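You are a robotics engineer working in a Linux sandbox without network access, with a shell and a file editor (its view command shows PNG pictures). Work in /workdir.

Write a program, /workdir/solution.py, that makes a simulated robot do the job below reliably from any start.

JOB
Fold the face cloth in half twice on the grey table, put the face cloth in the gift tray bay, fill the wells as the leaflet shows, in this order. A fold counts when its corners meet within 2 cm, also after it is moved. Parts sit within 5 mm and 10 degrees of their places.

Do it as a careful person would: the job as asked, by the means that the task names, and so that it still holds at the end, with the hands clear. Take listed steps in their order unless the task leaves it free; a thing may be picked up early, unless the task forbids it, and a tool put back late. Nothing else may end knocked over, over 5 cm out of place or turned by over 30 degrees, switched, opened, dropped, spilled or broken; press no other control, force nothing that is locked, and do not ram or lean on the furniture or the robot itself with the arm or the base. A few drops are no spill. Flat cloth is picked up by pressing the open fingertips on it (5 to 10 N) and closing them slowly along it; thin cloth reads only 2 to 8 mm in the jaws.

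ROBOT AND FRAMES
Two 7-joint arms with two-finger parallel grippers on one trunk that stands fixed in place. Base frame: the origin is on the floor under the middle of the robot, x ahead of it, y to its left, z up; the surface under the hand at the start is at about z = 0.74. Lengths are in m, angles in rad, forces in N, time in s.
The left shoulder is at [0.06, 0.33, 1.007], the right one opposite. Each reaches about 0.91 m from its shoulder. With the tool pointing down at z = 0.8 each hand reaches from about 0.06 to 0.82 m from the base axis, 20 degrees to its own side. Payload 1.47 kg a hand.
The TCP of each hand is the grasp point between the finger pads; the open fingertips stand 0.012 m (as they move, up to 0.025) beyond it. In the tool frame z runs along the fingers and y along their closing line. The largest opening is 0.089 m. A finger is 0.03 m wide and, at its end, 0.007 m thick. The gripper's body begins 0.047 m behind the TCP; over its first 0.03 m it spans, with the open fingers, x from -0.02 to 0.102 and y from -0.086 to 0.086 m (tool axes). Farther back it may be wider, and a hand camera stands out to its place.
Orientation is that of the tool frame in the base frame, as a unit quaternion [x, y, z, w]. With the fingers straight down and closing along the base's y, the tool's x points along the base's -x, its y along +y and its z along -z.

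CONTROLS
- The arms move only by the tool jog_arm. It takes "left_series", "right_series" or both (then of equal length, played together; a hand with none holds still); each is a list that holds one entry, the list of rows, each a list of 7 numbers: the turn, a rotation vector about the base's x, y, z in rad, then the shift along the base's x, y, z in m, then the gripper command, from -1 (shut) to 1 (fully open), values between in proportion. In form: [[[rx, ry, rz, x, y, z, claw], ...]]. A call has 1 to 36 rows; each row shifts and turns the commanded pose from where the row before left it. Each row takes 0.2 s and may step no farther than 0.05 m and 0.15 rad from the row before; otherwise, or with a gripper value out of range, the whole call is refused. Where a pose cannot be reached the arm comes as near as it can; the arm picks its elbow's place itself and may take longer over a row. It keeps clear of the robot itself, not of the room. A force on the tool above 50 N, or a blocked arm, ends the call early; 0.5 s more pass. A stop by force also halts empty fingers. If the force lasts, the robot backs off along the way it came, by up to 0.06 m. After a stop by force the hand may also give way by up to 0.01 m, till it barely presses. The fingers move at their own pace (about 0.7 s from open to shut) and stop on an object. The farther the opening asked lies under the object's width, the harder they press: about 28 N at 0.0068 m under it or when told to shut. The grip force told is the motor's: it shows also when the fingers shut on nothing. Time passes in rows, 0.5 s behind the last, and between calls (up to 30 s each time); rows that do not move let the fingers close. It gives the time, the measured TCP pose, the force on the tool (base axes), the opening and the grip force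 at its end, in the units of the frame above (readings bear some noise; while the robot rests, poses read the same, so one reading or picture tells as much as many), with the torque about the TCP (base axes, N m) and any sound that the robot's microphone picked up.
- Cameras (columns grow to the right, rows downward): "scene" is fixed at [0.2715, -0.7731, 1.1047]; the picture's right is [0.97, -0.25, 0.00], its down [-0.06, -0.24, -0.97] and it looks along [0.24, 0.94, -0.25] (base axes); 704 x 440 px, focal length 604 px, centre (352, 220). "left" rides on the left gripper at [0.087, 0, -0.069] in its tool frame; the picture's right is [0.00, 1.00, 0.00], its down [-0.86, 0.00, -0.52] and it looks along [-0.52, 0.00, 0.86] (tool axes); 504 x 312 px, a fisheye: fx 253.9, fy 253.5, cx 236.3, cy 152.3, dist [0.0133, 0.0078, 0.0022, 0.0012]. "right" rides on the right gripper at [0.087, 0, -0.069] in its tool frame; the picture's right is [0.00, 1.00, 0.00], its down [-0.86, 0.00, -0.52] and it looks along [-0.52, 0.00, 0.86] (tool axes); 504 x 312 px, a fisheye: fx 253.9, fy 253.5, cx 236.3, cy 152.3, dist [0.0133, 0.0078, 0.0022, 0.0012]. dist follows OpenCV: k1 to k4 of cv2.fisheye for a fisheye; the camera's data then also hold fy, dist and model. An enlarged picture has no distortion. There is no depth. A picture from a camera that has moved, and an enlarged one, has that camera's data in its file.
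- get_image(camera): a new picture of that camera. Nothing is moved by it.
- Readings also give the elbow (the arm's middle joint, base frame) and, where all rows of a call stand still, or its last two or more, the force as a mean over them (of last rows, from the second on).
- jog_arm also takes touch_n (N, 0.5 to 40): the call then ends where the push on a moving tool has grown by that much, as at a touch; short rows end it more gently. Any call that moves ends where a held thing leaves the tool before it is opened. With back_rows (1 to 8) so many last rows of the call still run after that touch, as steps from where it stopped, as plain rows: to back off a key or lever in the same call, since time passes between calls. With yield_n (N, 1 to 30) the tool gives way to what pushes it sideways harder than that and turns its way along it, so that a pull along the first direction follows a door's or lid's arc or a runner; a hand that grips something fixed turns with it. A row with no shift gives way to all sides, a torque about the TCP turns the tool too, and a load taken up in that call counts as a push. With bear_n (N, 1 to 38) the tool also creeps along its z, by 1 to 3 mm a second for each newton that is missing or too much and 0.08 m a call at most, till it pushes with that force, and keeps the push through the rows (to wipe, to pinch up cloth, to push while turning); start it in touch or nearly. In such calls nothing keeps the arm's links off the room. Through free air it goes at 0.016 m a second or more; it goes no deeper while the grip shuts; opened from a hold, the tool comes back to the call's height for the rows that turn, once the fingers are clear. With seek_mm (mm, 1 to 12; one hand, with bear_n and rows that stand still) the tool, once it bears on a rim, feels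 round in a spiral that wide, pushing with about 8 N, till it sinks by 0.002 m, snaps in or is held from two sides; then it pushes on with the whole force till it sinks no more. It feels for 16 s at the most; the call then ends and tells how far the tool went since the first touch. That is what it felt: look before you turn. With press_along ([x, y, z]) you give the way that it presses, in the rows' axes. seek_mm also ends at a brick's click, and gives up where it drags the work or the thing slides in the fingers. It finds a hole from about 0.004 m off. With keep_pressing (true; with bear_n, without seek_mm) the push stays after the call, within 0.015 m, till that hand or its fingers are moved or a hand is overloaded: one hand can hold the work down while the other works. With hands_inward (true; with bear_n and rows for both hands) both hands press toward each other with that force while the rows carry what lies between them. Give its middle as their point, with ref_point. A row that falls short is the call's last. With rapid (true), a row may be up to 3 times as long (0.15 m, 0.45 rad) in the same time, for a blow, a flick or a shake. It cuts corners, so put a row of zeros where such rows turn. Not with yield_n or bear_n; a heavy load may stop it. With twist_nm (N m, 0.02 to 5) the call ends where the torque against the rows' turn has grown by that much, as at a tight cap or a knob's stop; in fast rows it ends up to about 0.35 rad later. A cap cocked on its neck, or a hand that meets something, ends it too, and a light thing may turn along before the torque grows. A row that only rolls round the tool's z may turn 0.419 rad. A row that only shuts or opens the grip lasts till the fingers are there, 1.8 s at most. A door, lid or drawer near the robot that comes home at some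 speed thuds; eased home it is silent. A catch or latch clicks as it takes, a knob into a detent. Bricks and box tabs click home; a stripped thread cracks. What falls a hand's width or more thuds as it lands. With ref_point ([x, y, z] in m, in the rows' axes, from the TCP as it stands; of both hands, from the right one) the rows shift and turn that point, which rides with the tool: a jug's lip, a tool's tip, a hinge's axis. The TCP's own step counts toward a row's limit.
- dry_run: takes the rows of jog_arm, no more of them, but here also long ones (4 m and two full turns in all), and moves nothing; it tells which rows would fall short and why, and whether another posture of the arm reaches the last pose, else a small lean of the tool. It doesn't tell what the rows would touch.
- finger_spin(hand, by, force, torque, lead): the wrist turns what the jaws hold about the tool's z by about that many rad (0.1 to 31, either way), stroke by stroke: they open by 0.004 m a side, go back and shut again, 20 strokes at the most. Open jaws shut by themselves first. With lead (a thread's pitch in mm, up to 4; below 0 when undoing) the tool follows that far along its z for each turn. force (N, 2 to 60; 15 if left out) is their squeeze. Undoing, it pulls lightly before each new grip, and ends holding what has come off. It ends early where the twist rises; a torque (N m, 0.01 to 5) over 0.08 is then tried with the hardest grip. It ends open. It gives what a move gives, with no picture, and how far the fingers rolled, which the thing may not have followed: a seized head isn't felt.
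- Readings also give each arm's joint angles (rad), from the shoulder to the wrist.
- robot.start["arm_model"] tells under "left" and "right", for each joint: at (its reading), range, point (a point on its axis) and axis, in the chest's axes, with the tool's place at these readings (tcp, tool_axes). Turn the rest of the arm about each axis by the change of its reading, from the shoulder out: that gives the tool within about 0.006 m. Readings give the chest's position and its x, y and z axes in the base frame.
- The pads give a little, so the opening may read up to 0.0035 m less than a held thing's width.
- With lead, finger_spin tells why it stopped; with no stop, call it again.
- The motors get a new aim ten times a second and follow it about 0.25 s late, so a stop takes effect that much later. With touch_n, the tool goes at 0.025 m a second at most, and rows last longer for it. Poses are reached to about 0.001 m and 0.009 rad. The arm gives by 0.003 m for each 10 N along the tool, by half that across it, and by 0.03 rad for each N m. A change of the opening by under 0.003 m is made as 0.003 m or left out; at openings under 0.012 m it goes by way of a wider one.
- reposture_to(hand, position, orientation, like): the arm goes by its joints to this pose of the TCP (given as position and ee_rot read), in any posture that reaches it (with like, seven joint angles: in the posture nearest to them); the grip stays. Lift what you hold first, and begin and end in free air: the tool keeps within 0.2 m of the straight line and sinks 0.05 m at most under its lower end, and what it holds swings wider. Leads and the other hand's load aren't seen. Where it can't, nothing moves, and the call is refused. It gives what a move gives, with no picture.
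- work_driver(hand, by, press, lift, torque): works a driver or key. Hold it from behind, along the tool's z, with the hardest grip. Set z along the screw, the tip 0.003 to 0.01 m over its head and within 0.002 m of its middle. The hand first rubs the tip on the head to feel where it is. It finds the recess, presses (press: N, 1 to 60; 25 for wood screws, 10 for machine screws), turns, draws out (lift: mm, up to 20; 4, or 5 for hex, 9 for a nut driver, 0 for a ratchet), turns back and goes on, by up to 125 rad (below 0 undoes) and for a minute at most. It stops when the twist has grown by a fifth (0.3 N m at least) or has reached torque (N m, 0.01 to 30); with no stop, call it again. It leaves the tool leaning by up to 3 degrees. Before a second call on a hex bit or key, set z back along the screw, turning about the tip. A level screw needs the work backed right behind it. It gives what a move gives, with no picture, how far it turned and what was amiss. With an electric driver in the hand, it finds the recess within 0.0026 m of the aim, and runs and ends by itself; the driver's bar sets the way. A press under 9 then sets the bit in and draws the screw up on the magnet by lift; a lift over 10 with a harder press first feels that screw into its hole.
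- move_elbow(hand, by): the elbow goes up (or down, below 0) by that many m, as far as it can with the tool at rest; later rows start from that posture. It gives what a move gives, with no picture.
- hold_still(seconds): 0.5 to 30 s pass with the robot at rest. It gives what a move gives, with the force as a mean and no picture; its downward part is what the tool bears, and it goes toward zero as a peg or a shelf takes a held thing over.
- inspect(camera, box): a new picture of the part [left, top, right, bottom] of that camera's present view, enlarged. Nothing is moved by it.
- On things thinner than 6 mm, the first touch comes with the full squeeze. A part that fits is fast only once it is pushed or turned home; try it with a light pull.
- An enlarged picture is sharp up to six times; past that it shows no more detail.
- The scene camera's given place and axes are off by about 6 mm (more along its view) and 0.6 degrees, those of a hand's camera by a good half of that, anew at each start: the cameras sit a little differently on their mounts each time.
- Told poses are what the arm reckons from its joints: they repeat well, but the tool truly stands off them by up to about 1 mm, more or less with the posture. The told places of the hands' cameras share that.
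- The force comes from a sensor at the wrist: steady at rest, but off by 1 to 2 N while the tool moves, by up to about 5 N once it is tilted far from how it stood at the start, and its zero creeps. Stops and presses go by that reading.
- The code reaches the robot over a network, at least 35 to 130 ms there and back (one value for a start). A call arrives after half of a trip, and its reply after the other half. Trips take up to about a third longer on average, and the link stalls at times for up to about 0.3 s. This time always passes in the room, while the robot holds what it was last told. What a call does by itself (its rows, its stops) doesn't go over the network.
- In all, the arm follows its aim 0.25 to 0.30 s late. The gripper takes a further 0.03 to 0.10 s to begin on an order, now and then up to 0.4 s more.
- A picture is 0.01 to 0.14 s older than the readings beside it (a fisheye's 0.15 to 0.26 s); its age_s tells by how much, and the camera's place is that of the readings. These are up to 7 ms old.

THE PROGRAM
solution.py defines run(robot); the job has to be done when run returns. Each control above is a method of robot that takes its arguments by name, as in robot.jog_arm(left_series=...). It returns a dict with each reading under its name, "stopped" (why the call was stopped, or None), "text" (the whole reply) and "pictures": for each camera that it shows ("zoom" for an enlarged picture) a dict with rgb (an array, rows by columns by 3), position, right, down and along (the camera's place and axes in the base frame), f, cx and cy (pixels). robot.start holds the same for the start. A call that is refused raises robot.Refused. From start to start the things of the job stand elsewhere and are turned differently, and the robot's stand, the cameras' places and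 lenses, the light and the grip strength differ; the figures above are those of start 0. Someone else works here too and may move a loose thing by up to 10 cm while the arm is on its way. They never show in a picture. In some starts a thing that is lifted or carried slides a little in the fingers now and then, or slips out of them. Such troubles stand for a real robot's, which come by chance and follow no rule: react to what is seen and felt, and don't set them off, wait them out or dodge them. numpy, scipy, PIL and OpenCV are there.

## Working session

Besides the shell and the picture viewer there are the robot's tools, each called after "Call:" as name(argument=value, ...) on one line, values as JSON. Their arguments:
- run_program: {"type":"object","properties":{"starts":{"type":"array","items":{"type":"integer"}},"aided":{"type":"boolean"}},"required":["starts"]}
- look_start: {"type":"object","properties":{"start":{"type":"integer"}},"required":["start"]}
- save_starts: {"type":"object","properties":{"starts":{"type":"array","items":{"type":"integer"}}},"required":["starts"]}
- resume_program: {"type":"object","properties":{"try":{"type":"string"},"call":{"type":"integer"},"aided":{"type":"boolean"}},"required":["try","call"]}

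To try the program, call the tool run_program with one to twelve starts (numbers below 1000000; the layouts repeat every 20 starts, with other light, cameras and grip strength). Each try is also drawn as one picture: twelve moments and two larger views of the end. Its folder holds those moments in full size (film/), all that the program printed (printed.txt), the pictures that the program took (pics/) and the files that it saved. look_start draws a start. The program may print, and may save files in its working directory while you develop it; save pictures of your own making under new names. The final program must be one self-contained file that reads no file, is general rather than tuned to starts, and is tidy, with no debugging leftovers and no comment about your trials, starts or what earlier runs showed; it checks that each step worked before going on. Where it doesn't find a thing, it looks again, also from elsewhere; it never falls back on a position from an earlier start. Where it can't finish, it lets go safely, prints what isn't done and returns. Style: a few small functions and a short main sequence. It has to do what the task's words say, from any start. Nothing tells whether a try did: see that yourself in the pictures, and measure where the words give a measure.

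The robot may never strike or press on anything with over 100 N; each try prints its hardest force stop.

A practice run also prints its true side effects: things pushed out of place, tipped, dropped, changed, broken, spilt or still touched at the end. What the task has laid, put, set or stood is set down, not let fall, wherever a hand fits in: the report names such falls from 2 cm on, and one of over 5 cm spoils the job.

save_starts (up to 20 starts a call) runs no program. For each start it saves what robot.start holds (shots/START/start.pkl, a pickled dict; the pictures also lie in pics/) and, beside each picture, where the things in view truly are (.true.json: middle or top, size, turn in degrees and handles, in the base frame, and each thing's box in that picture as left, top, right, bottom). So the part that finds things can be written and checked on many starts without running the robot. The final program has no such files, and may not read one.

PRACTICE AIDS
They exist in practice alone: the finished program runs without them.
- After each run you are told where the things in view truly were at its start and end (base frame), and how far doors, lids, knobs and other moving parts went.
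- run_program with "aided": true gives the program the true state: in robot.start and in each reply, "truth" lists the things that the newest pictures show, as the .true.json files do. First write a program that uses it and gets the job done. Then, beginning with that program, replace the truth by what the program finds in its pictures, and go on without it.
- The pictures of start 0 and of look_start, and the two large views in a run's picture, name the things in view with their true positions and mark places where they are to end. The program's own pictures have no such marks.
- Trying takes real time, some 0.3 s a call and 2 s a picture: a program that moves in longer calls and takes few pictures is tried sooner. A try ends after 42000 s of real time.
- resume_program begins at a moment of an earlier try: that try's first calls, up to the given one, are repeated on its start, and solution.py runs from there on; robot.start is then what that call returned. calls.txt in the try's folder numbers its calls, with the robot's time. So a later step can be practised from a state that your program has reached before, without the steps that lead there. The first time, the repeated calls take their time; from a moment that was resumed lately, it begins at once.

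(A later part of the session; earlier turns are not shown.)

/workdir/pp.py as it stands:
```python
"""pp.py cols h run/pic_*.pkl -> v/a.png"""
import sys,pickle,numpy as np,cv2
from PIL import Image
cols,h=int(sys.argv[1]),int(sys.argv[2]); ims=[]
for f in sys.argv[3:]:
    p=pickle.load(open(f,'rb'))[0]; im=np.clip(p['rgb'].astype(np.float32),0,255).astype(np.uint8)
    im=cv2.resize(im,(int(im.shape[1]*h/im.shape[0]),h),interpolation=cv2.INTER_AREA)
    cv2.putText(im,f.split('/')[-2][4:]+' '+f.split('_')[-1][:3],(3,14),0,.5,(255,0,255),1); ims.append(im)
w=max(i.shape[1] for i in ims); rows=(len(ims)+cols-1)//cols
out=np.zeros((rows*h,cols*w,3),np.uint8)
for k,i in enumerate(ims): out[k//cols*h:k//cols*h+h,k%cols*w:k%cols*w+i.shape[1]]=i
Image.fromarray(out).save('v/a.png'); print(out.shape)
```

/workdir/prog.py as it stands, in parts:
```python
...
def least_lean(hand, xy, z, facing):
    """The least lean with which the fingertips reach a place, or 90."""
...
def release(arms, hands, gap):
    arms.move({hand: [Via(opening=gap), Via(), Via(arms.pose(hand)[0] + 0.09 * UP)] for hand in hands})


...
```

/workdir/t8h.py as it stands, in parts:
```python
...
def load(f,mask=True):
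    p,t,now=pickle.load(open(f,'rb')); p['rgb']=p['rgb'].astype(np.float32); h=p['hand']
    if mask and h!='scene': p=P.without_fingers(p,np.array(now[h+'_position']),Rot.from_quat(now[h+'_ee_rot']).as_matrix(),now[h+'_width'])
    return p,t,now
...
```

```bash
cd /workdir && for s in 6 14 4 9; do echo "=== $s"; cat runs/015_start$s/log.txt | grep -v "carry  -> True" | cut -c1-110 | awk '/insert True/{n++; next} /held/{h=h" "$(NF-4)$(NF-3)$(NF-2); next} {print} END{print n, h}'; done
```

```text
=== 6
3 t=6.3 search_tray  -> [ 0.724  -0.0655  0.    ]
   !! 14 right hand out of reach, approached as far as the arm can: row 5 (row 5: the arm is stretched; short 
21 t=28.6 front_edge  -> 0.4344
tray err [ 0.3819 -1.6814  0.0666] edge err -0.004618096154986484 parts 11
25 t=35.1 sight_part  -> [0.5723 0.1254]
37 t=50.9 sight_part  -> [0.5393 0.0465]
50 t=84.8 sight_part  -> [0.4774 0.1318]
62 t=102.1 sight_part  -> None
64 t=103.8 search_tray  -> [ 0.728  -0.0535  0.    ]
74 t=114.7 sight_part  -> None
76 t=116.4 search_tray  -> [ 0.728  -0.0535  0.    ]
86 t=129.4 sight_part  -> [ 0.4593 -0.031 ]
92 t=136.4 search_tray  -> [ 0.731  -0.0525  0.    ]
102 t=147.8 sight_part  -> [0.537  0.0218]
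114 t=163.8 sight_part  -> [ 0.5867 -0.1391]
126 t=180.1 sight_part  -> [ 0.5307 -0.0842]
138 t=197.4 sight_part  -> [ 0.4571 -0.141 ]
151 t=220.9 sight_part  -> [ 0.5115 -0.1649]
163 t=237.8 sight_part  -> [0.4635 0.0822]
   !! 174 right hand out of reach, approached as far as the arm can: row 5 (row 5: joint 1 at its end (1 is at
175 t=255.3 sight_part  -> None
177 t=256.9 search_tray  -> [ 0.7283 -0.0525 -1.5   ]
187 t=270.6 sight_part  -> [0.5555 0.1973]
10  [-2.10.80.6] 0.6-0.] [-1.1.-0.5] [-1.20.8-0.3] [-1.20.5-0.4] [-0.20.9-0.6] [-0.21.10.5] [-0.41.20.6] [-0.51.4-0.4] 0.71.]
=== 14
3 t=6.5 search_tray  -> [ 0.626  -0.2125  0.    ]
21 t=30.0 front_edge  -> 0.3343
tray err [ 0.2662 -0.5947  0.1467] edge err -0.004733831259052634 parts 10
25 t=35.8 sight_part  -> [0.4454 0.0141]
37 t=52.6 sight_part  -> [ 0.3909 -0.0926]
49 t=70.1 sight_part  -> None
51 t=72.2 search_tray  -> [ 0.626  -0.2085  0.    ]
61 t=85.0 sight_part  -> None
63 t=86.8 search_tray  -> [ 0.627  -0.2095  0.    ]
73 t=98.6 sight_part  -> [ 0.4511 -0.1586]
85 t=115.2 sight_part  -> [ 0.3911 -0.2115]
97 t=132.4 sight_part  -> [ 0.4829 -0.2892]
109 t=149.4 sight_part  -> [ 0.4073 -0.2646]
121 t=168.4 sight_part  -> [ 0.367  -0.0355]
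133 t=187.4 sight_part  -> [ 0.4664 -0.2329]
145 t=204.9 sight_part  -> [0.3938 0.0069]
155 t=222.3 search_tray  -> [ 0.626  -0.2085  0.    ]
163 t=233.0 search_tray  -> [ 0.626  -0.2095  0.    ]
9  [-0.30.0.3] [-0.40.10.2] 0.20.2-0.1] [-0.6-0.0.3] [-1.10.10.7] 0.31.] [-0.3-0.1-0.5] [0.30.70.6] 0.5-0.10.4]
=== 4
3 t=6.4 search_tray  -> [ 0.575  -0.2105  0.    ]
21 t=28.5 front_edge  -> 0.2837
tray err [-0.2762 -0.3042  0.0643] edge err -0.005276205428609737 parts 11
25 t=33.8 sight_part  -> [ 0.3938 -0.0036]
37 t=49.7 sight_part  -> [ 0.339  -0.0926]
49 t=66.9 sight_part  -> None
51 t=69.1 search_tray  -> [ 0.575  -0.2085  0.    ]
61 t=82.6 sight_part  -> None
63 t=85.5 search_tray  -> [ 0.575  -0.2095  0.    ]
73 t=97.5 sight_part  -> [ 0.4055 -0.1311]
85 t=114.1 sight_part  -> [ 0.3506 -0.2527]
90 t=120.8 search_tray  -> [ 0.576  -0.2095  0.    ]
100 t=132.9 sight_part  -> [ 0.3774 -0.2907]
112 t=149.1 sight_part  -> [ 0.4241 -0.2695]
124 t=165.2 sight_part  -> [ 0.3243 -0.3117]
136 t=184.4 sight_part  -> [ 0.3987 -0.0709]
148 t=203.1 sight_part  -> [ 0.4495 -0.2008]
160 t=218.8 sight_part  -> [ 0.3966 -0.1827]
172 t=235.7 sight_part  -> [ 0.355  -0.1481]
10  0.2-0.20.1] 0.5-0.4-0.1] 1.5-0.40.2] 0.9-0.3-0.1] 0.8-0.6-0.3] 1.10.4-0.4] 1.6-0.10.3] 0.1-0.10.4] 0.2-0.10.7] 0.1-0.50.2]
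=== 9
3 t=6.4 search_tray  -> [ 0.627  -0.1125  0.    ]
21 t=29.5 front_edge  -> 0.3353
tray err [ 0.3495 -0.6373 -0.0072] edge err -0.0036505480350021435 parts 11
25 t=35.4 sight_part  -> [0.3469 0.1213]
37 t=52.5 sight_part  -> [ 0.3785 -0.0129]
49 t=68.6 sight_part  -> [0.484  0.0463]
61 t=85.1 sight_part  -> [ 0.4227 -0.0868]
73 t=100.5 sight_part  -> [ 0.4127 -0.1617]
85 t=116.0 sight_part  -> [ 0.4805 -0.1508]
97 t=131.7 sight_part  -> [ 0.3509 -0.1164]
109 t=151.3 sight_part  -> [0.4183 0.1319]
121 t=170.6 sight_part  -> [ 0.4777 -0.0749]
133 t=188.4 sight_part  -> [0.4724 0.1034]
145 t=208.3 sight_part  -> [0.4859 0.1519]
11  [0.0.70.5] [-0.2-0.40.4] [0.70.50.5] [-0.50.10.2] [1.50.10.7] [-1.0.41.4] [0.10.10.4] [0.40.60.6] [0.40.40.9] 0.4-0.41.4] [0.20.0.1]
```

```bash
cd /workdir && python3 - <<'E'
import pickle,json,glob,numpy as np
np.set_printoptions(suppress=True,precision=3,linewidth=200)
for s in (1,8,12,0):
  for f in sorted(glob.glob(f'runs/015_start{s}/pic_*.pkl'))[6:]:
    r=pickle.load(open(f,'rb'))[2]; print(f[9:],r['left_position'],r['left_joint angles'],r['left_elbow'],'|',r['right_joint angles'][:3])
E
grep -n "^17[3-5] " runs/015_start6/texts.txt | cut -c1-700; python3 - <<'E'
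import pickle,json,glob,numpy as np
for f in sorted(glob.glob(f'/workdir/runs/015_start6/pic_*.pkl'))[::2]:
    r=pickle.load(open(f,'rb'))[2]; print(f[-7:],r['right_position'],r['right_joint angles'],r['right_elbow'])
E
```

```text
start1/pic_015.pkl [0.3599, 0.4595, 1.0501] [-0.105, -0.695, -0.25, 2.428, -0.141, 1.222, -0.101] [-0.0888, 0.3269, 1.2652] | [0.606, 1.332, -0.983]
start1/pic_018.pkl [0.6425, 0.0853, 1.0549] [0.445, 0.431, -0.339, 1.367, 0.768, 1.342, -1.602] [0.2188, 0.2731, 1.252] | [2.384, 0.916, -2.824]
start1/pic_020.pkl [0.5046, -0.0338, 1.0555] [0.88, -0.023, -0.106, 2.018, -0.531, 0.693, 0.934] [0.0932, 0.2989, 1.3011] | [2.384, 0.916, -2.824]
start1/pic_024.pkl [0.5545, 0.2402, 1.0595] [0.911, -0.295, -0.649, 2.162, -0.339, 0.812, 0.346] [0.0579, 0.385, 1.3002] | [2.335, 0.929, -2.796]
start1/pic_034.pkl [0.4478, 0.3004, 1.0595] [0.955, -0.846, -0.637, 2.454, -0.719, 1.075, 0.611] [-0.025, 0.5041, 1.233] | [2.335, 0.929, -2.794]
start1/pic_037.pkl [0.6282, 0.4016, 0.8188] [2.121, -0.955, -1.963, 1.719, -0.963, 1.168, -0.656] [0.2319, 0.5191, 1.16] | [1.511, 1.061, -0.923]
start1/pic_042.pkl [0.6282, 0.4015, 0.8192] [2.119, -0.955, -1.962, 1.719, -0.963, 1.168, -0.656] [0.2319, 0.5191, 1.16] | [1.485, 1.136, -0.848]
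start1/pic_055.pkl [0.4741, 0.4297, 0.8579] [1.222, -0.887, -1.51, 2.417, -0.911, 0.871, -0.466] [0.0319, 0.559, 1.195] | [1.669, 0.728, -0.824]
start1/pic_056.pkl [0.4741, 0.4297, 0.8579] [1.222, -0.887, -1.51, 2.417, -0.911, 0.871, -0.466] [0.0319, 0.559, 1.195] | [1.669, 0.728, -0.824]
start1/pic_062.pkl [0.4438, 0.3152, 1.0594] [0.89, -0.86, -0.621, 2.47, -0.7, 1.065, 0.579] [-0.0391, 0.5, 1.23] | [2.332, 0.93, -2.794]
start1/pic_070.pkl [0.5276, 0.3438, 0.8414] [1.944, -0.494, -1.909, 2.182, -0.618, 0.892, 0.506] [0.1618, 0.4561, 1.2568] | [2.332, 0.93, -2.794]
start1/pic_075.pkl [0.4451, 0.3743, 1.0597] [0.773, -0.867, -0.661, 2.452, -0.696, 1.072, 0.492] [-0.0581, 0.4909, 1.2282] | [2.332, 0.93, -2.793]
start1/pic_085.pkl [0.6428, 0.0089, 1.058] [2.794, -1.131, -1.353, 1.412, -1.501, 1.564, 0.887] [0.322, 0.3698, 1.1421] | [2.33, 0.93, -2.793]
start8/pic_015.pkl [0.3605, 0.4597, 1.0498] [-0.248, -0.677, -0.141, 2.431, -0.059, 1.21, -0.18] [-0.08, 0.302, 1.268] | [0.986, 1.204, -1.183]
start8/pic_018.pkl [0.5927, 0.0827, 1.0549] [0.412, 0.236, -0.215, 1.625, 0.691, 1.23, -1.583] [0.173, 0.293, 1.2799] | [2.365, 0.916, -2.813]
start8/pic_020.pkl [0.454, -0.0316, 1.0561] [0.415, -0.157, 0.412, 2.14, -0.473, 0.702, 0.962] [0.0531, 0.3098, 1.304] | [2.365, 0.915, -2.813]
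start8/pic_023.pkl [0.36, 0.4601, 1.049] [0.143, -0.745, -0.421, 2.421, -0.293, 1.258, 0.044] [-0.099, 0.3742, 1.2551] | [2.257, 0.939, -1.412]
start8/pic_032.pkl [0.5042, 0.2427, 1.0595] [0.377, -0.412, -0.143, 2.328, -0.168, 0.796, 0.236] [-0.0021, 0.3629, 1.296] | [2.34, 0.935, -2.8]
start8/pic_042.pkl [0.3978, 0.305, 1.0599] [0.483, -0.89, -0.291, 2.595, -0.374, 1.005, 0.349] [-0.1069, 0.4349, 1.23] | [2.34, 0.935, -2.8]
start8/pic_045.pkl [0.5714, 0.4049, 0.8187] [0.705, 0.559, -0.925, 2.009, 0.586, 0.864, -1.606] [0.226, 0.2439, 1.2391] | [1.674, 1.028, -0.986]
start8/pic_050.pkl [0.5715, 0.405, 0.8189] [0.703, 0.559, -0.923, 2.009, 0.586, 0.864, -1.606] [0.226, 0.2439, 1.2391] | [1.621, 1.105, -0.89]
start8/pic_063.pkl [0.4247, 0.4277, 0.8578] [0.883, -0.599, -1.295, 2.609, -0.546, 0.682, -0.754] [0.0021, 0.4802, 1.257] | [1.901, 0.733, -0.972]
start8/pic_064.pkl [0.4247, 0.4277, 0.8578] [0.883, -0.599, -1.295, 2.609, -0.546, 0.682, -0.754] [0.0021, 0.4802, 1.257] | [1.901, 0.733, -0.972]
start8/pic_070.pkl [0.3935, 0.3175, 1.0589] [0.517, -0.93, -0.34, 2.604, -0.429, 1.033, 0.377] [-0.1099, 0.447, 1.2219] | [2.37, 0.918, -2.815]
start8/pic_082.pkl [0.3904, 0.3699, 1.0593] [0.62, -1.037, -0.511, 2.583, -0.621, 1.141, 0.454] [-0.1113, 0.4839, 1.196] | [2.368, 0.918, -2.813]
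start8/pic_092.pkl [0.5921, 0.012, 1.0587] [2.656, -1.059, -1.325, 1.623, -1.398, 1.515, 0.984] [0.3039, 0.4011, 1.1621] | [2.367, 0.92, -2.812]
start12/pic_015.pkl [0.3595, 0.4601, 1.0506] [-0.066, -0.703, -0.276, 2.428, -0.166, 1.227, -0.079] [-0.092, 0.3341, 1.2631] | [1.23, 1.218, -1.361]
start12/pic_018.pkl [0.5452, 0.0794, 1.0544] [0.771, 0.087, -0.538, 1.824, 0.696, 1.176, -1.59] [0.129, 0.3, 1.2949] | [2.29, 0.941, -2.768]
start12/pic_020.pkl [0.4064, -0.0364, 1.0549] [0.436, -0.257, 0.471, 2.222, -0.442, 0.73, 1.019] [0.0231, 0.321, 1.302] | [2.29, 0.941, -2.768]
start12/pic_023.pkl [0.3602, 0.4608, 1.0501] [0.234, -0.771, -0.485, 2.409, -0.344, 1.283, 0.089] [-0.1011, 0.393, 1.2488] | [2.677, 0.885, -1.649]
start12/pic_032.pkl [0.4535, 0.2435, 1.0592] [0.468, -0.599, -0.187, 2.457, -0.244, 0.86, 0.311] [-0.0449, 0.3939, 1.2781] | [2.262, 0.953, -2.752]
start12/pic_042.pkl [0.3504, 0.3058, 1.0589] [0.476, -1.089, -0.237, 2.681, -0.367, 1.129, 0.372] [-0.1442, 0.449, 1.1881] | [2.26, 0.953, -2.751]
start12/pic_045.pkl [0.5154, 0.4071, 0.8195] [1.925, -0.424, -2.066, 2.229, -0.543, 0.784, -0.754] [0.1529, 0.448, 1.2639] | [1.831, 1.11, -1.131]
start12/pic_050.pkl [0.5154, 0.4069, 0.8194] [1.927, -0.424, -2.066, 2.229, -0.543, 0.784, -0.752] [0.1529, 0.448, 1.2639] | [1.78, 1.159, -1.018]
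start12/pic_063.pkl [0.3753, 0.4268, 0.858] [0.672, -0.81, -1.19, 2.745, -0.73, 0.792, -0.672] [-0.0651, 0.492, 1.223] | [1.805, 0.504, -0.73]
start12/pic_064.pkl [0.3753, 0.4268, 0.858] [0.672, -0.81, -1.19, 2.745, -0.73, 0.792, -0.672] [-0.0651, 0.492, 1.223] | [1.805, 0.504, -0.73]
start12/pic_070.pkl [0.3438, 0.3179, 1.0585] [0.504, -1.145, -0.279, 2.693, -0.417, 1.168, 0.394] [-0.1491, 0.4609, 1.174] | [2.328, 0.932, -2.793]
start12/pic_078.pkl [0.418, 0.3462, 0.8425] [0.822, -0.239, -0.88, 2.601, -0.288, 0.723, 0.215] [0.065, 0.3848, 1.3002] | [2.327, 0.934, -2.791]
start12/pic_083.pkl [0.333, 0.375, 1.0584] [0.405, -1.213, -0.353, 2.69, -0.476, 1.229, 0.346] [-0.169, 0.448, 1.1561] | [2.327, 0.934, -2.791]
start12/pic_093.pkl [0.5423, 0.0126, 1.0582] [1.299, 0.037, -0.682, 1.895, -0.169, 0.812, 0.449] [0.1061, 0.289, 1.298] | [2.325, 0.934, -2.789]
start0/pic_015.pkl [0.36, 0.4604, 1.0501] [0.045, -0.726, -0.356, 2.426, -0.234, 1.237, -0.016] [-0.097, 0.3551, 1.259] | [0.801, 0.986, -0.401]
start0/pic_018.pkl [0.5475, 0.1845, 1.0554] [1.093, 0.077, -1.096, 1.847, 0.702, 1.33, -1.773] [0.1232, 0.31, 1.297] | [0.74, -1.124, -0.571]
start0/pic_020.pkl [0.4084, 0.0684, 1.0548] [0.367, -0.55, 0.347, 2.491, -0.209, 0.648, 0.672] [-0.0501, 0.353, 1.283] | [0.74, -1.122, -0.572]
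start0/pic_023.pkl [0.3594, 0.4601, 1.0499] [0.133, -0.745, -0.417, 2.419, -0.281, 1.258, 0.037] [-0.099, 0.373, 1.255] | [1.23, 0.482, -0.251]
start0/pic_031.pkl [0.3594, 0.4601, 1.05] [0.131, -0.745, -0.417, 2.419, -0.279, 1.258, 0.037] [-0.099, 0.373, 1.255] | [1.243, 0.379, -0.147]
start0/pic_040.pkl [0.4547, 0.3343, 1.0589] [0.274, -0.642, -0.236, 2.482, -0.222, 0.862, 0.168] [-0.0661, 0.3781, 1.2721] | [0.414, -0.977, -0.429]
start0/pic_050.pkl [0.3504, 0.3923, 1.0596] [0.225, -1.091, -0.314, 2.669, -0.363, 1.115, 0.197] [-0.1672, 0.3991, 1.187] | [0.414, -0.977, -0.429]
start0/pic_053.pkl [0.5, 0.5125, 0.8186] [1.742, -0.473, -2.096, 2.173, -0.574, 0.806, -0.883] [0.1311, 0.4769, 1.256] | [0.976, 0.876, 0.03]
start0/pic_058.pkl [0.5, 0.5125, 0.8187] [1.74, -0.473, -2.096, 2.173, -0.574, 0.806, -0.883] [0.1311, 0.4769, 1.256] | [0.993, 0.991, 0.002]
start0/pic_071.pkl [0.3753, 0.5209, 0.8572] [0.646, -0.686, -1.342, 2.581, -0.585, 0.789, -1.005] [-0.05, 0.4769, 1.241] | [1.061, 0.613, 0.066]
start0/pic_072.pkl [0.3753, 0.5209, 0.8572] [0.646, -0.686, -1.342, 2.581, -0.585, 0.789, -1.005] [-0.05, 0.4769, 1.241] | [1.061, 0.613, 0.066]
start0/pic_078.pkl [0.3454, 0.4043, 1.0592] [0.223, -1.107, -0.34, 2.665, -0.391, 1.136, 0.204] [-0.1701, 0.3999, 1.183] | [0.251, -0.92, -0.333]
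start0/pic_086.pkl [0.4244, 0.4354, 0.8429] [0.654, -0.154, -0.942, 2.534, -0.194, 0.71, -0.063] [0.0749, 0.3721, 1.301] | [0.251, -0.918, -0.333]
start0/pic_091.pkl [0.3409, 0.4583, 1.0593] [0.157, -1.089, -0.443, 2.632, -0.45, 1.127, 0.147] [-0.1708, 0.3891, 1.185] | [0.251, -0.918, -0.333]
start0/pic_101.pkl [0.542, 0.1063, 1.06] [1.169, -0.169, -0.658, 2.068, -0.314, 0.803, 0.468] [0.0859, 0.3501, 1.3031] | [0.25, -0.918, -0.333]
173:173 inspect real 1.2 {'camera': 'right', 'box': [88, 0, 381, 258]} 1.33 times; it has an f, cx and cy of its own
174:174 jog_arm real 4.2 {'right_series': 7, 'rapid': True} time: 255.3 | left_position: [0.3597, 0.4594, 1.0496] | left_ft_force: [-0.1, 0.0, 0.1] | left_width: 0.0889 | left_gripper_force: 0.1 | right_position: [0.525, 0.1155, 0.8949] | right_ft_force: [0.8, -0.4, 0.5] | right_width: 0.0315 | right_gripper_force: 0.2 | right hand out of reach, approached as far as the arm can: row 5 (row 5: joint 1 at its end (1 is at the shoulder); short by 0.03 m and 0.0 rad)
175:175 inspect real 1.0 {'camera': 'right', 'box': [61, 73, 204, 217]} 2.75 times; it has an f, cx and cy of its own
003.pkl [0.5062, -0.099, 1.0676] [0.37, -0.25, 0.18, 2.185, -0.316, 0.771, 0.737] [0.036, -0.3291, 1.304]
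007.pkl [0.4953, 0.0249, 1.0349] [0.145, 0.469, 0.689, 1.314, -0.176, 1.545, -2.164] [0.222, -0.2729, 1.25]
011.pkl [0.7231, -0.1398, 0.8574] [-0.068, 0.873, 0.384, 1.185, 0.101, 1.059, -1.442] [0.316, -0.3279, 1.158]
015.pkl [0.71, -0.0437, 0.8593] [0.616, 1.325, -0.501, 0.318, 0.108, 1.567, 1.667] [0.3161, -0.18, 1.034]
020.pkl [0.3301, -0.4008, 1.0496] [0.717, -1.112, -0.565, 2.487, -0.597, 1.532, 0.553] [-0.1051, -0.511, 1.1769]
025.pkl [0.5199, 0.1452, 0.8687] [1.431, 0.799, -0.731, 1.461, 0.173, 0.906, 1.152] [0.1281, -0.0999, 1.1831]
037.pkl [0.4873, 0.0649, 0.8684] [1.63, 0.569, -0.88, 1.899, 0.103, 0.712, 1.14] [0.0891, -0.142, 1.2359]
050.pkl [0.45, 0.1792, 0.8687] [1.435, 1.009, -0.782, 1.038, 0.291, 1.424, 1.881] [0.133, -0.07, 1.132]
062.pkl [0.5048, -0.0402, 0.8687] [1.117, 0.173, -0.524, 2.311, -0.049, 0.314, 0.312] [0.1249, -0.2559, 1.2879]
066.pkl [0.4673, 0.1486, 1.0407] [1.297, 0.37, -0.41, 1.475, -0.182, 1.105, 0.991] [0.1211, -0.1901, 1.2632]
070.pkl [0.5516, -0.1214, 1.0417] [0.52, 0.047, -0.26, 1.847, 0.41, 1.114, -1.286] [0.1229, -0.3101, 1.297]
074.pkl [0.5042, -0.0362, 0.8677] [1.037, 0.173, -0.44, 2.311, -0.098, 0.3, 0.358] [0.1279, -0.2581, 1.2878]
078.pkl [0.4692, 0.1471, 1.0421] [1.222, 0.354, -0.321, 1.478, -0.218, 1.101, 1.005] [0.1261, -0.1961, 1.2639]
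082.pkl [0.552, -0.1221, 1.0412] [0.464, 0.051, -0.202, 1.841, 0.4, 1.119, -1.288] [0.124, -0.3101, 1.2972]
086.pkl [0.4046, -0.0296, 0.869] [1.555, -0.035, -0.777, 2.463, -0.63, 0.51, 1.302] [0.0969, -0.3031, 1.3012]
094.pkl [0.4702, 0.1495, 1.0398] [1.477, 0.415, -0.653, 1.478, -0.052, 1.082, 0.913] [0.1059, -0.177, 1.2582]
098.pkl [0.5545, -0.1202, 1.0416] [0.723, 0.066, -0.469, 1.831, 0.422, 1.124, -1.3] [0.1251, -0.304, 1.296]
102.pkl [0.5008, 0.0648, 0.869] [1.628, 0.846, -1.038, 1.6, 0.36, 1.08, 1.468] [0.0908, -0.0909, 1.181]
114.pkl [0.5312, -0.1262, 0.8681] [1.703, 0.372, -1.234, 2.325, 0.271, 0.398, 0.487] [0.0932, -0.2019, 1.2739]
126.pkl [0.4759, -0.0843, 0.9107] [1.841, -0.166, -1.243, 2.367, -0.677, 0.606, 1.101] [0.1161, -0.3471, 1.299]
138.pkl [0.4023, -0.1407, 0.9116] [1.389, -0.527, -0.798, 2.644, -0.927, 0.763, 1.258] [0.0761, -0.451, 1.279]
151.pkl [0.4564, -0.165, 0.9069] [1.499, -0.459, -1.044, 2.541, -0.953, 0.696, 1.145] [0.0978, -0.439, 1.2811]
163.pkl [0.4074, 0.0837, 0.9071] [2.979, -0.482, -1.874, 2.035, -0.997, 0.997, 1.614] [0.2159, -0.305, 1.2591]
175.pkl [0.525, 0.1155, 0.8949] [3.061, -1.255, -1.559, 1.607, -1.639, 1.553, 1.532] [0.342, -0.3, 1.0989]
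179.pkl [0.469, 0.1491, 1.041] [1.623, 0.464, -0.852, 1.484, 0.059, 1.08, 0.853] [0.091, -0.166, 1.2539]
183.pkl [0.5522, -0.1207, 1.042] [0.887, 0.054, -0.634, 1.848, 0.428, 1.112, -1.306] [0.1209, -0.3048, 1.297]
187.pkl [0.5023, 0.1968, 0.9077] [1.48, 0.785, -0.756, 1.395, 0.255, 0.894, 0.817] [0.117, -0.1001, 1.187]
```

```bash
cd /workdir && sed -n 5,22p runs/015_start6/log.txt | cut -c1-150; grep -n "^4[0-9] " runs/015_start6/texts.txt | sed 's/left_[a-z_]*: [^|]*| //g' | cut -c1-420; python3 pp.py 5 380 runs/015_start6/pic_0{62,74}.pkl runs/015_start14/pic_049.pkl runs/015_start4/pic_049.pkl runs/015_start6/pic_0{35,48,86}.pkl runs/015_start4/pic_{085,100,047}.pkl 2>/dev/null
```

```text
25 t=35.1 sight_part  -> [0.5723 0.1254]
29 t=43.3 carry  -> True
   held red guest soap [-2.1  0.8  0.6] tilt 0
32 t=46.3 insert True took 3.0 foot z -0.3
37 t=50.9 sight_part  -> [0.5393 0.0465]
41 t=59.1 carry  -> True
   held orange guest soap [ 0.7  0.6 -0. ] tilt 0
45 t=79.6 insert True took 20.5 foot z -0.0
50 t=84.8 sight_part  -> [0.4774 0.1318]
54 t=94.2 carry  -> True
   held yellow guest soap [-1.   1.  -0.5] tilt 0
57 t=97.5 insert True took 3.3 foot z -0.1
62 t=102.1 sight_part  -> None
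64 t=103.8 search_tray  -> [ 0.728  -0.0535  0.    ]
74 t=114.7 sight_part  -> None
76 t=116.4 search_tray  -> [ 0.728  -0.0535  0.    ]
86 t=129.4 sight_part  -> [ 0.4593 -0.031 ]
92 t=136.4 search_tray  -> [ 0.731  -0.0525  0.    ]
40:40 jog_arm real 4.3 {'right_series': 2} time: 55.3 | right_position: [0.537, 0.0487, 0.7812] | right_ft_force: [0.2, -0.1, 2.6] | right_width: 0.0374 | right_gripper_force: 28.0
41:41 jog_arm real 15.0 {'right_series': 16} time: 59.1 | right_position: [0.7223, -0.0315, 0.8147] | right_ft_force: [0.2, 0.1, -0.4] | right_width: 0.0374 | right_gripper_force: 27.5
42:42 get_image real 1.4 {'camera': 'right'} taken
43:43 jog_arm real 3.6 {'right_series': 2} time: 60.1 | right_position: [0.7235, -0.03, 0.8075] | right_ft_force: [0.2, -0.1, -0.1] | right_width: 0.0374 | right_gripper_force: 28.1
44:44 jog_arm real 8.3 {'right_series': 2, 'touch_n': 3} time: 61.8 | right_position: [0.7238, -0.0306, 0.7936] | right_ft_force: [0.2, -0.1, -0.3] | right_width: 0.0374 | right_gripper_force: 27.5 | stopped in row 2 (right hand): the force on the tool changed by as much as was asked; the commanded pose now lies on the row's line, as far along as the tool got
45:45 jog_arm real 138.3 {'right_series': 3, 'bear_n': 6, 'seek_mm': 5, 'press_along': [0, 0, -1]} time: 79.6 | left_mean force: [0.08, -0.28, 0.35] | right_position: [0.7265, -0.0247, 0.7852] | right_ft_force: [-3.3, 0.4, 5.8] | right_mean force: [-0.31, -0.39, 5.58] | right_width: 0.0374 | right_gripper_force: 27.6 | the right tool went since the first touch: [0.0018, 0.0058, -0.0002]
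46:46 jog_arm real 6.1 {'right_series': 4} time: 81.3 | right_position: [0.7279, -0.028, 0.8565] | right_ft_force: [-0.1, -0.4, 0.3] | right_width: 0.0455 | right_gripper_force: 0.2
47:47 jog_arm real 2.6 {'right_series': 3, 'rapid': True} time: 82.5 | right_position: [0.7317, -0.0294, 0.8594] | right_ft_force: [0.3, -0.1, 0.4] | right_width: 0.0455 | right_gripper_force: 0.1
48:48 inspect real 1.3 {'camera': 'right', 'box': [90, 0, 382, 257]} 1.34 times; it has an f, cx and cy of its own
49:49 jog_arm real 5.6 {'right_series': 7, 'rapid': True} time: 84.8 | right_position: [0.45, 0.1792, 0.8687] | right_ft_force: [0.6, -0.1, -0.1] | right_width: 0.0525 | right_gripper_force: 0.1
(760, 1900, 3)
```

View /workdir/v/a.png

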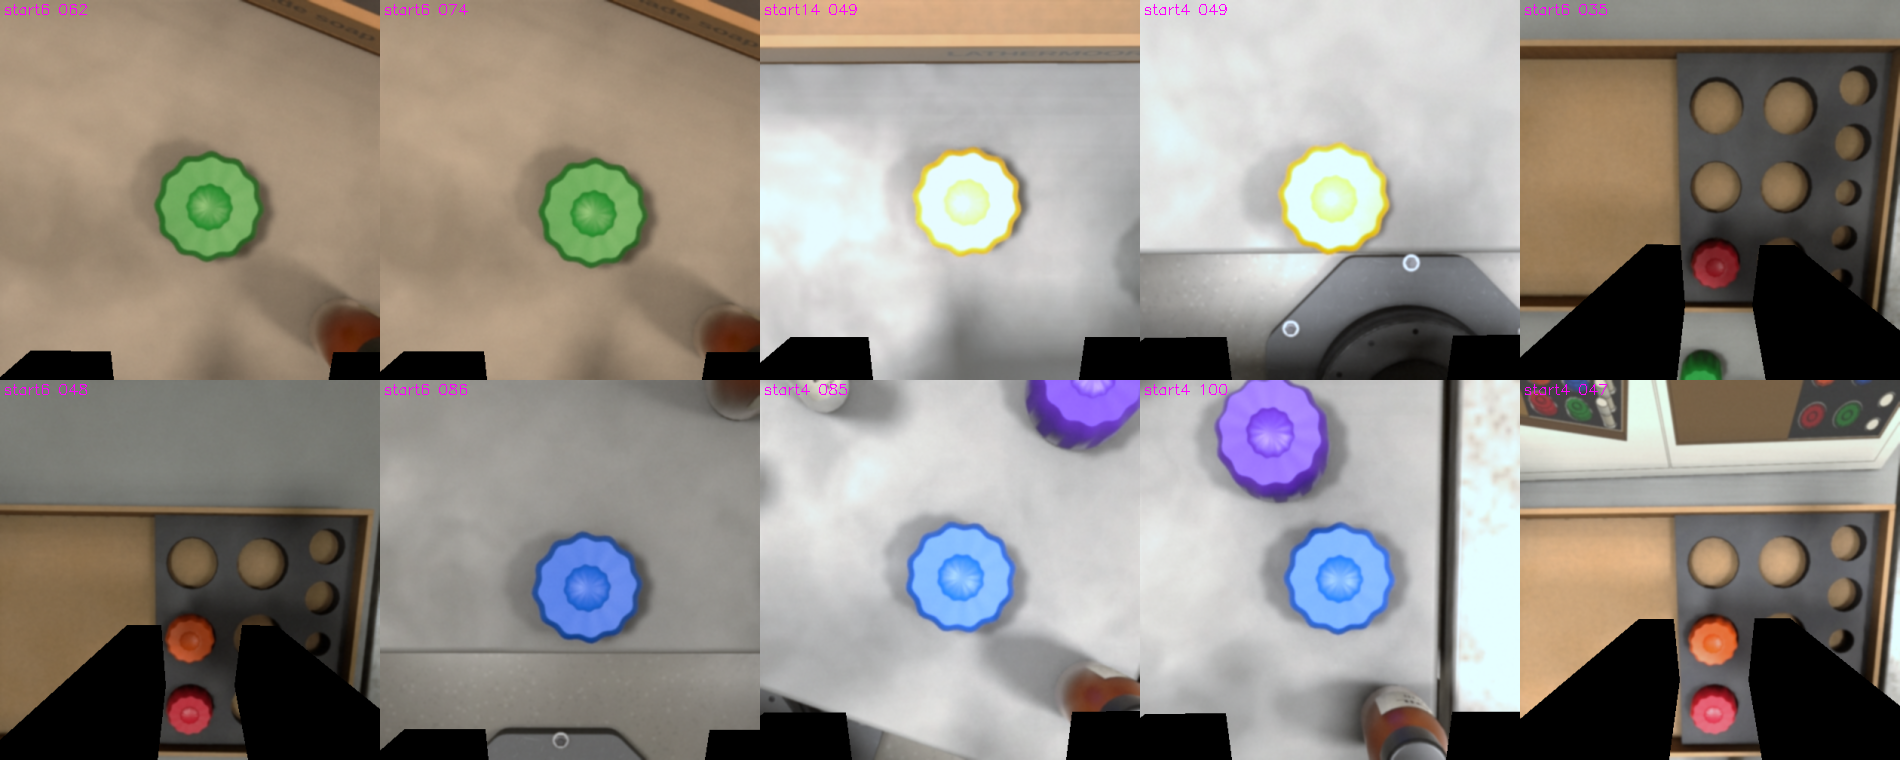

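```bash
cd /workdir
python3 - <<'E'
import numpy as np, prog as P
for O in [(.809,.311),(.759,.361),(.709,.311),(.809,.211),(.659,.161)]:
    st=np.array(O)+[-.229,-.0145]
    print(O,'pinch',[P.least_lean('right',st+[0.005,0.01],.74,f) for f in (25,35,45,55)],'stations',[P.least_lean('right',st+[x,0],.74+h,45) for x,h in((0,.15),(.03,.29),(.04,.255),(-.04,.21),(-.11,.15),(-.185,.085),(-.01,.012))],
      'left',[P.least_lean('left',st+[x,.24],.74+h,-45) for x,h in((0,.15),(.03,.29),(0.07,0))])
    b=np.array(O)+[-.083,-.22]
    print('   bay',[(f,[P.least_lean('left',b+d,.74+h,f) for d,h in(((0,.08),.16),((0,-.06),.02),((0,-.06),.1),((0,0),.13))]) for f in(0,-45,-90)])
E
```

```text
(0.809, 0.311) pinch [39, 35, 34, 34] stations [31, 44, 43, 28, 16, 6, 28] left [0, 0, 0]
   bay [(0, [3, 9, 11, 7]), (-45, [4, 9, 11, 7]), (-90, [14, 24, 28, 21])]
(0.759, 0.361) pinch [48, 41, 38, 37] stations [34, 47, 46, 32, 21, 11, 32] left [0, 0, 0]
   bay [(0, [0, 0, 0, 0]), (-45, [0, 0, 0, 0]), (-90, [0, 0, 0, 0])]
(0.709, 0.311) pinch [20, 18, 17, 17] stations [17, 30, 29, 16, 6, 0, 13] left [0, 0, 0]
   bay [(0, [0, 0, 0, 0]), (-45, [0, 0, 0, 0]), (-90, [0, 0, 0, 0])]
(0.809, 0.211) pinch [14, 13, 13, 13] stations [14, 28, 26, 12, 0, 0, 9] left [0, 0, 0]
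   bay [(0, [10, 23, 24, 17]), (-45, [10, 20, 21, 16]), (-90, [29, 90, 52, 39])]
(0.659, 0.161) pinch [0, 0, 0, 0] stations [0, 1, 0, 0, 0, 0, 0] left [0, 0, 0]
   bay [(0, [0, 0, 0, 0]), (-45, [0, 0, 0, 0]), (-90, [0, 0, 0, 0])]
```

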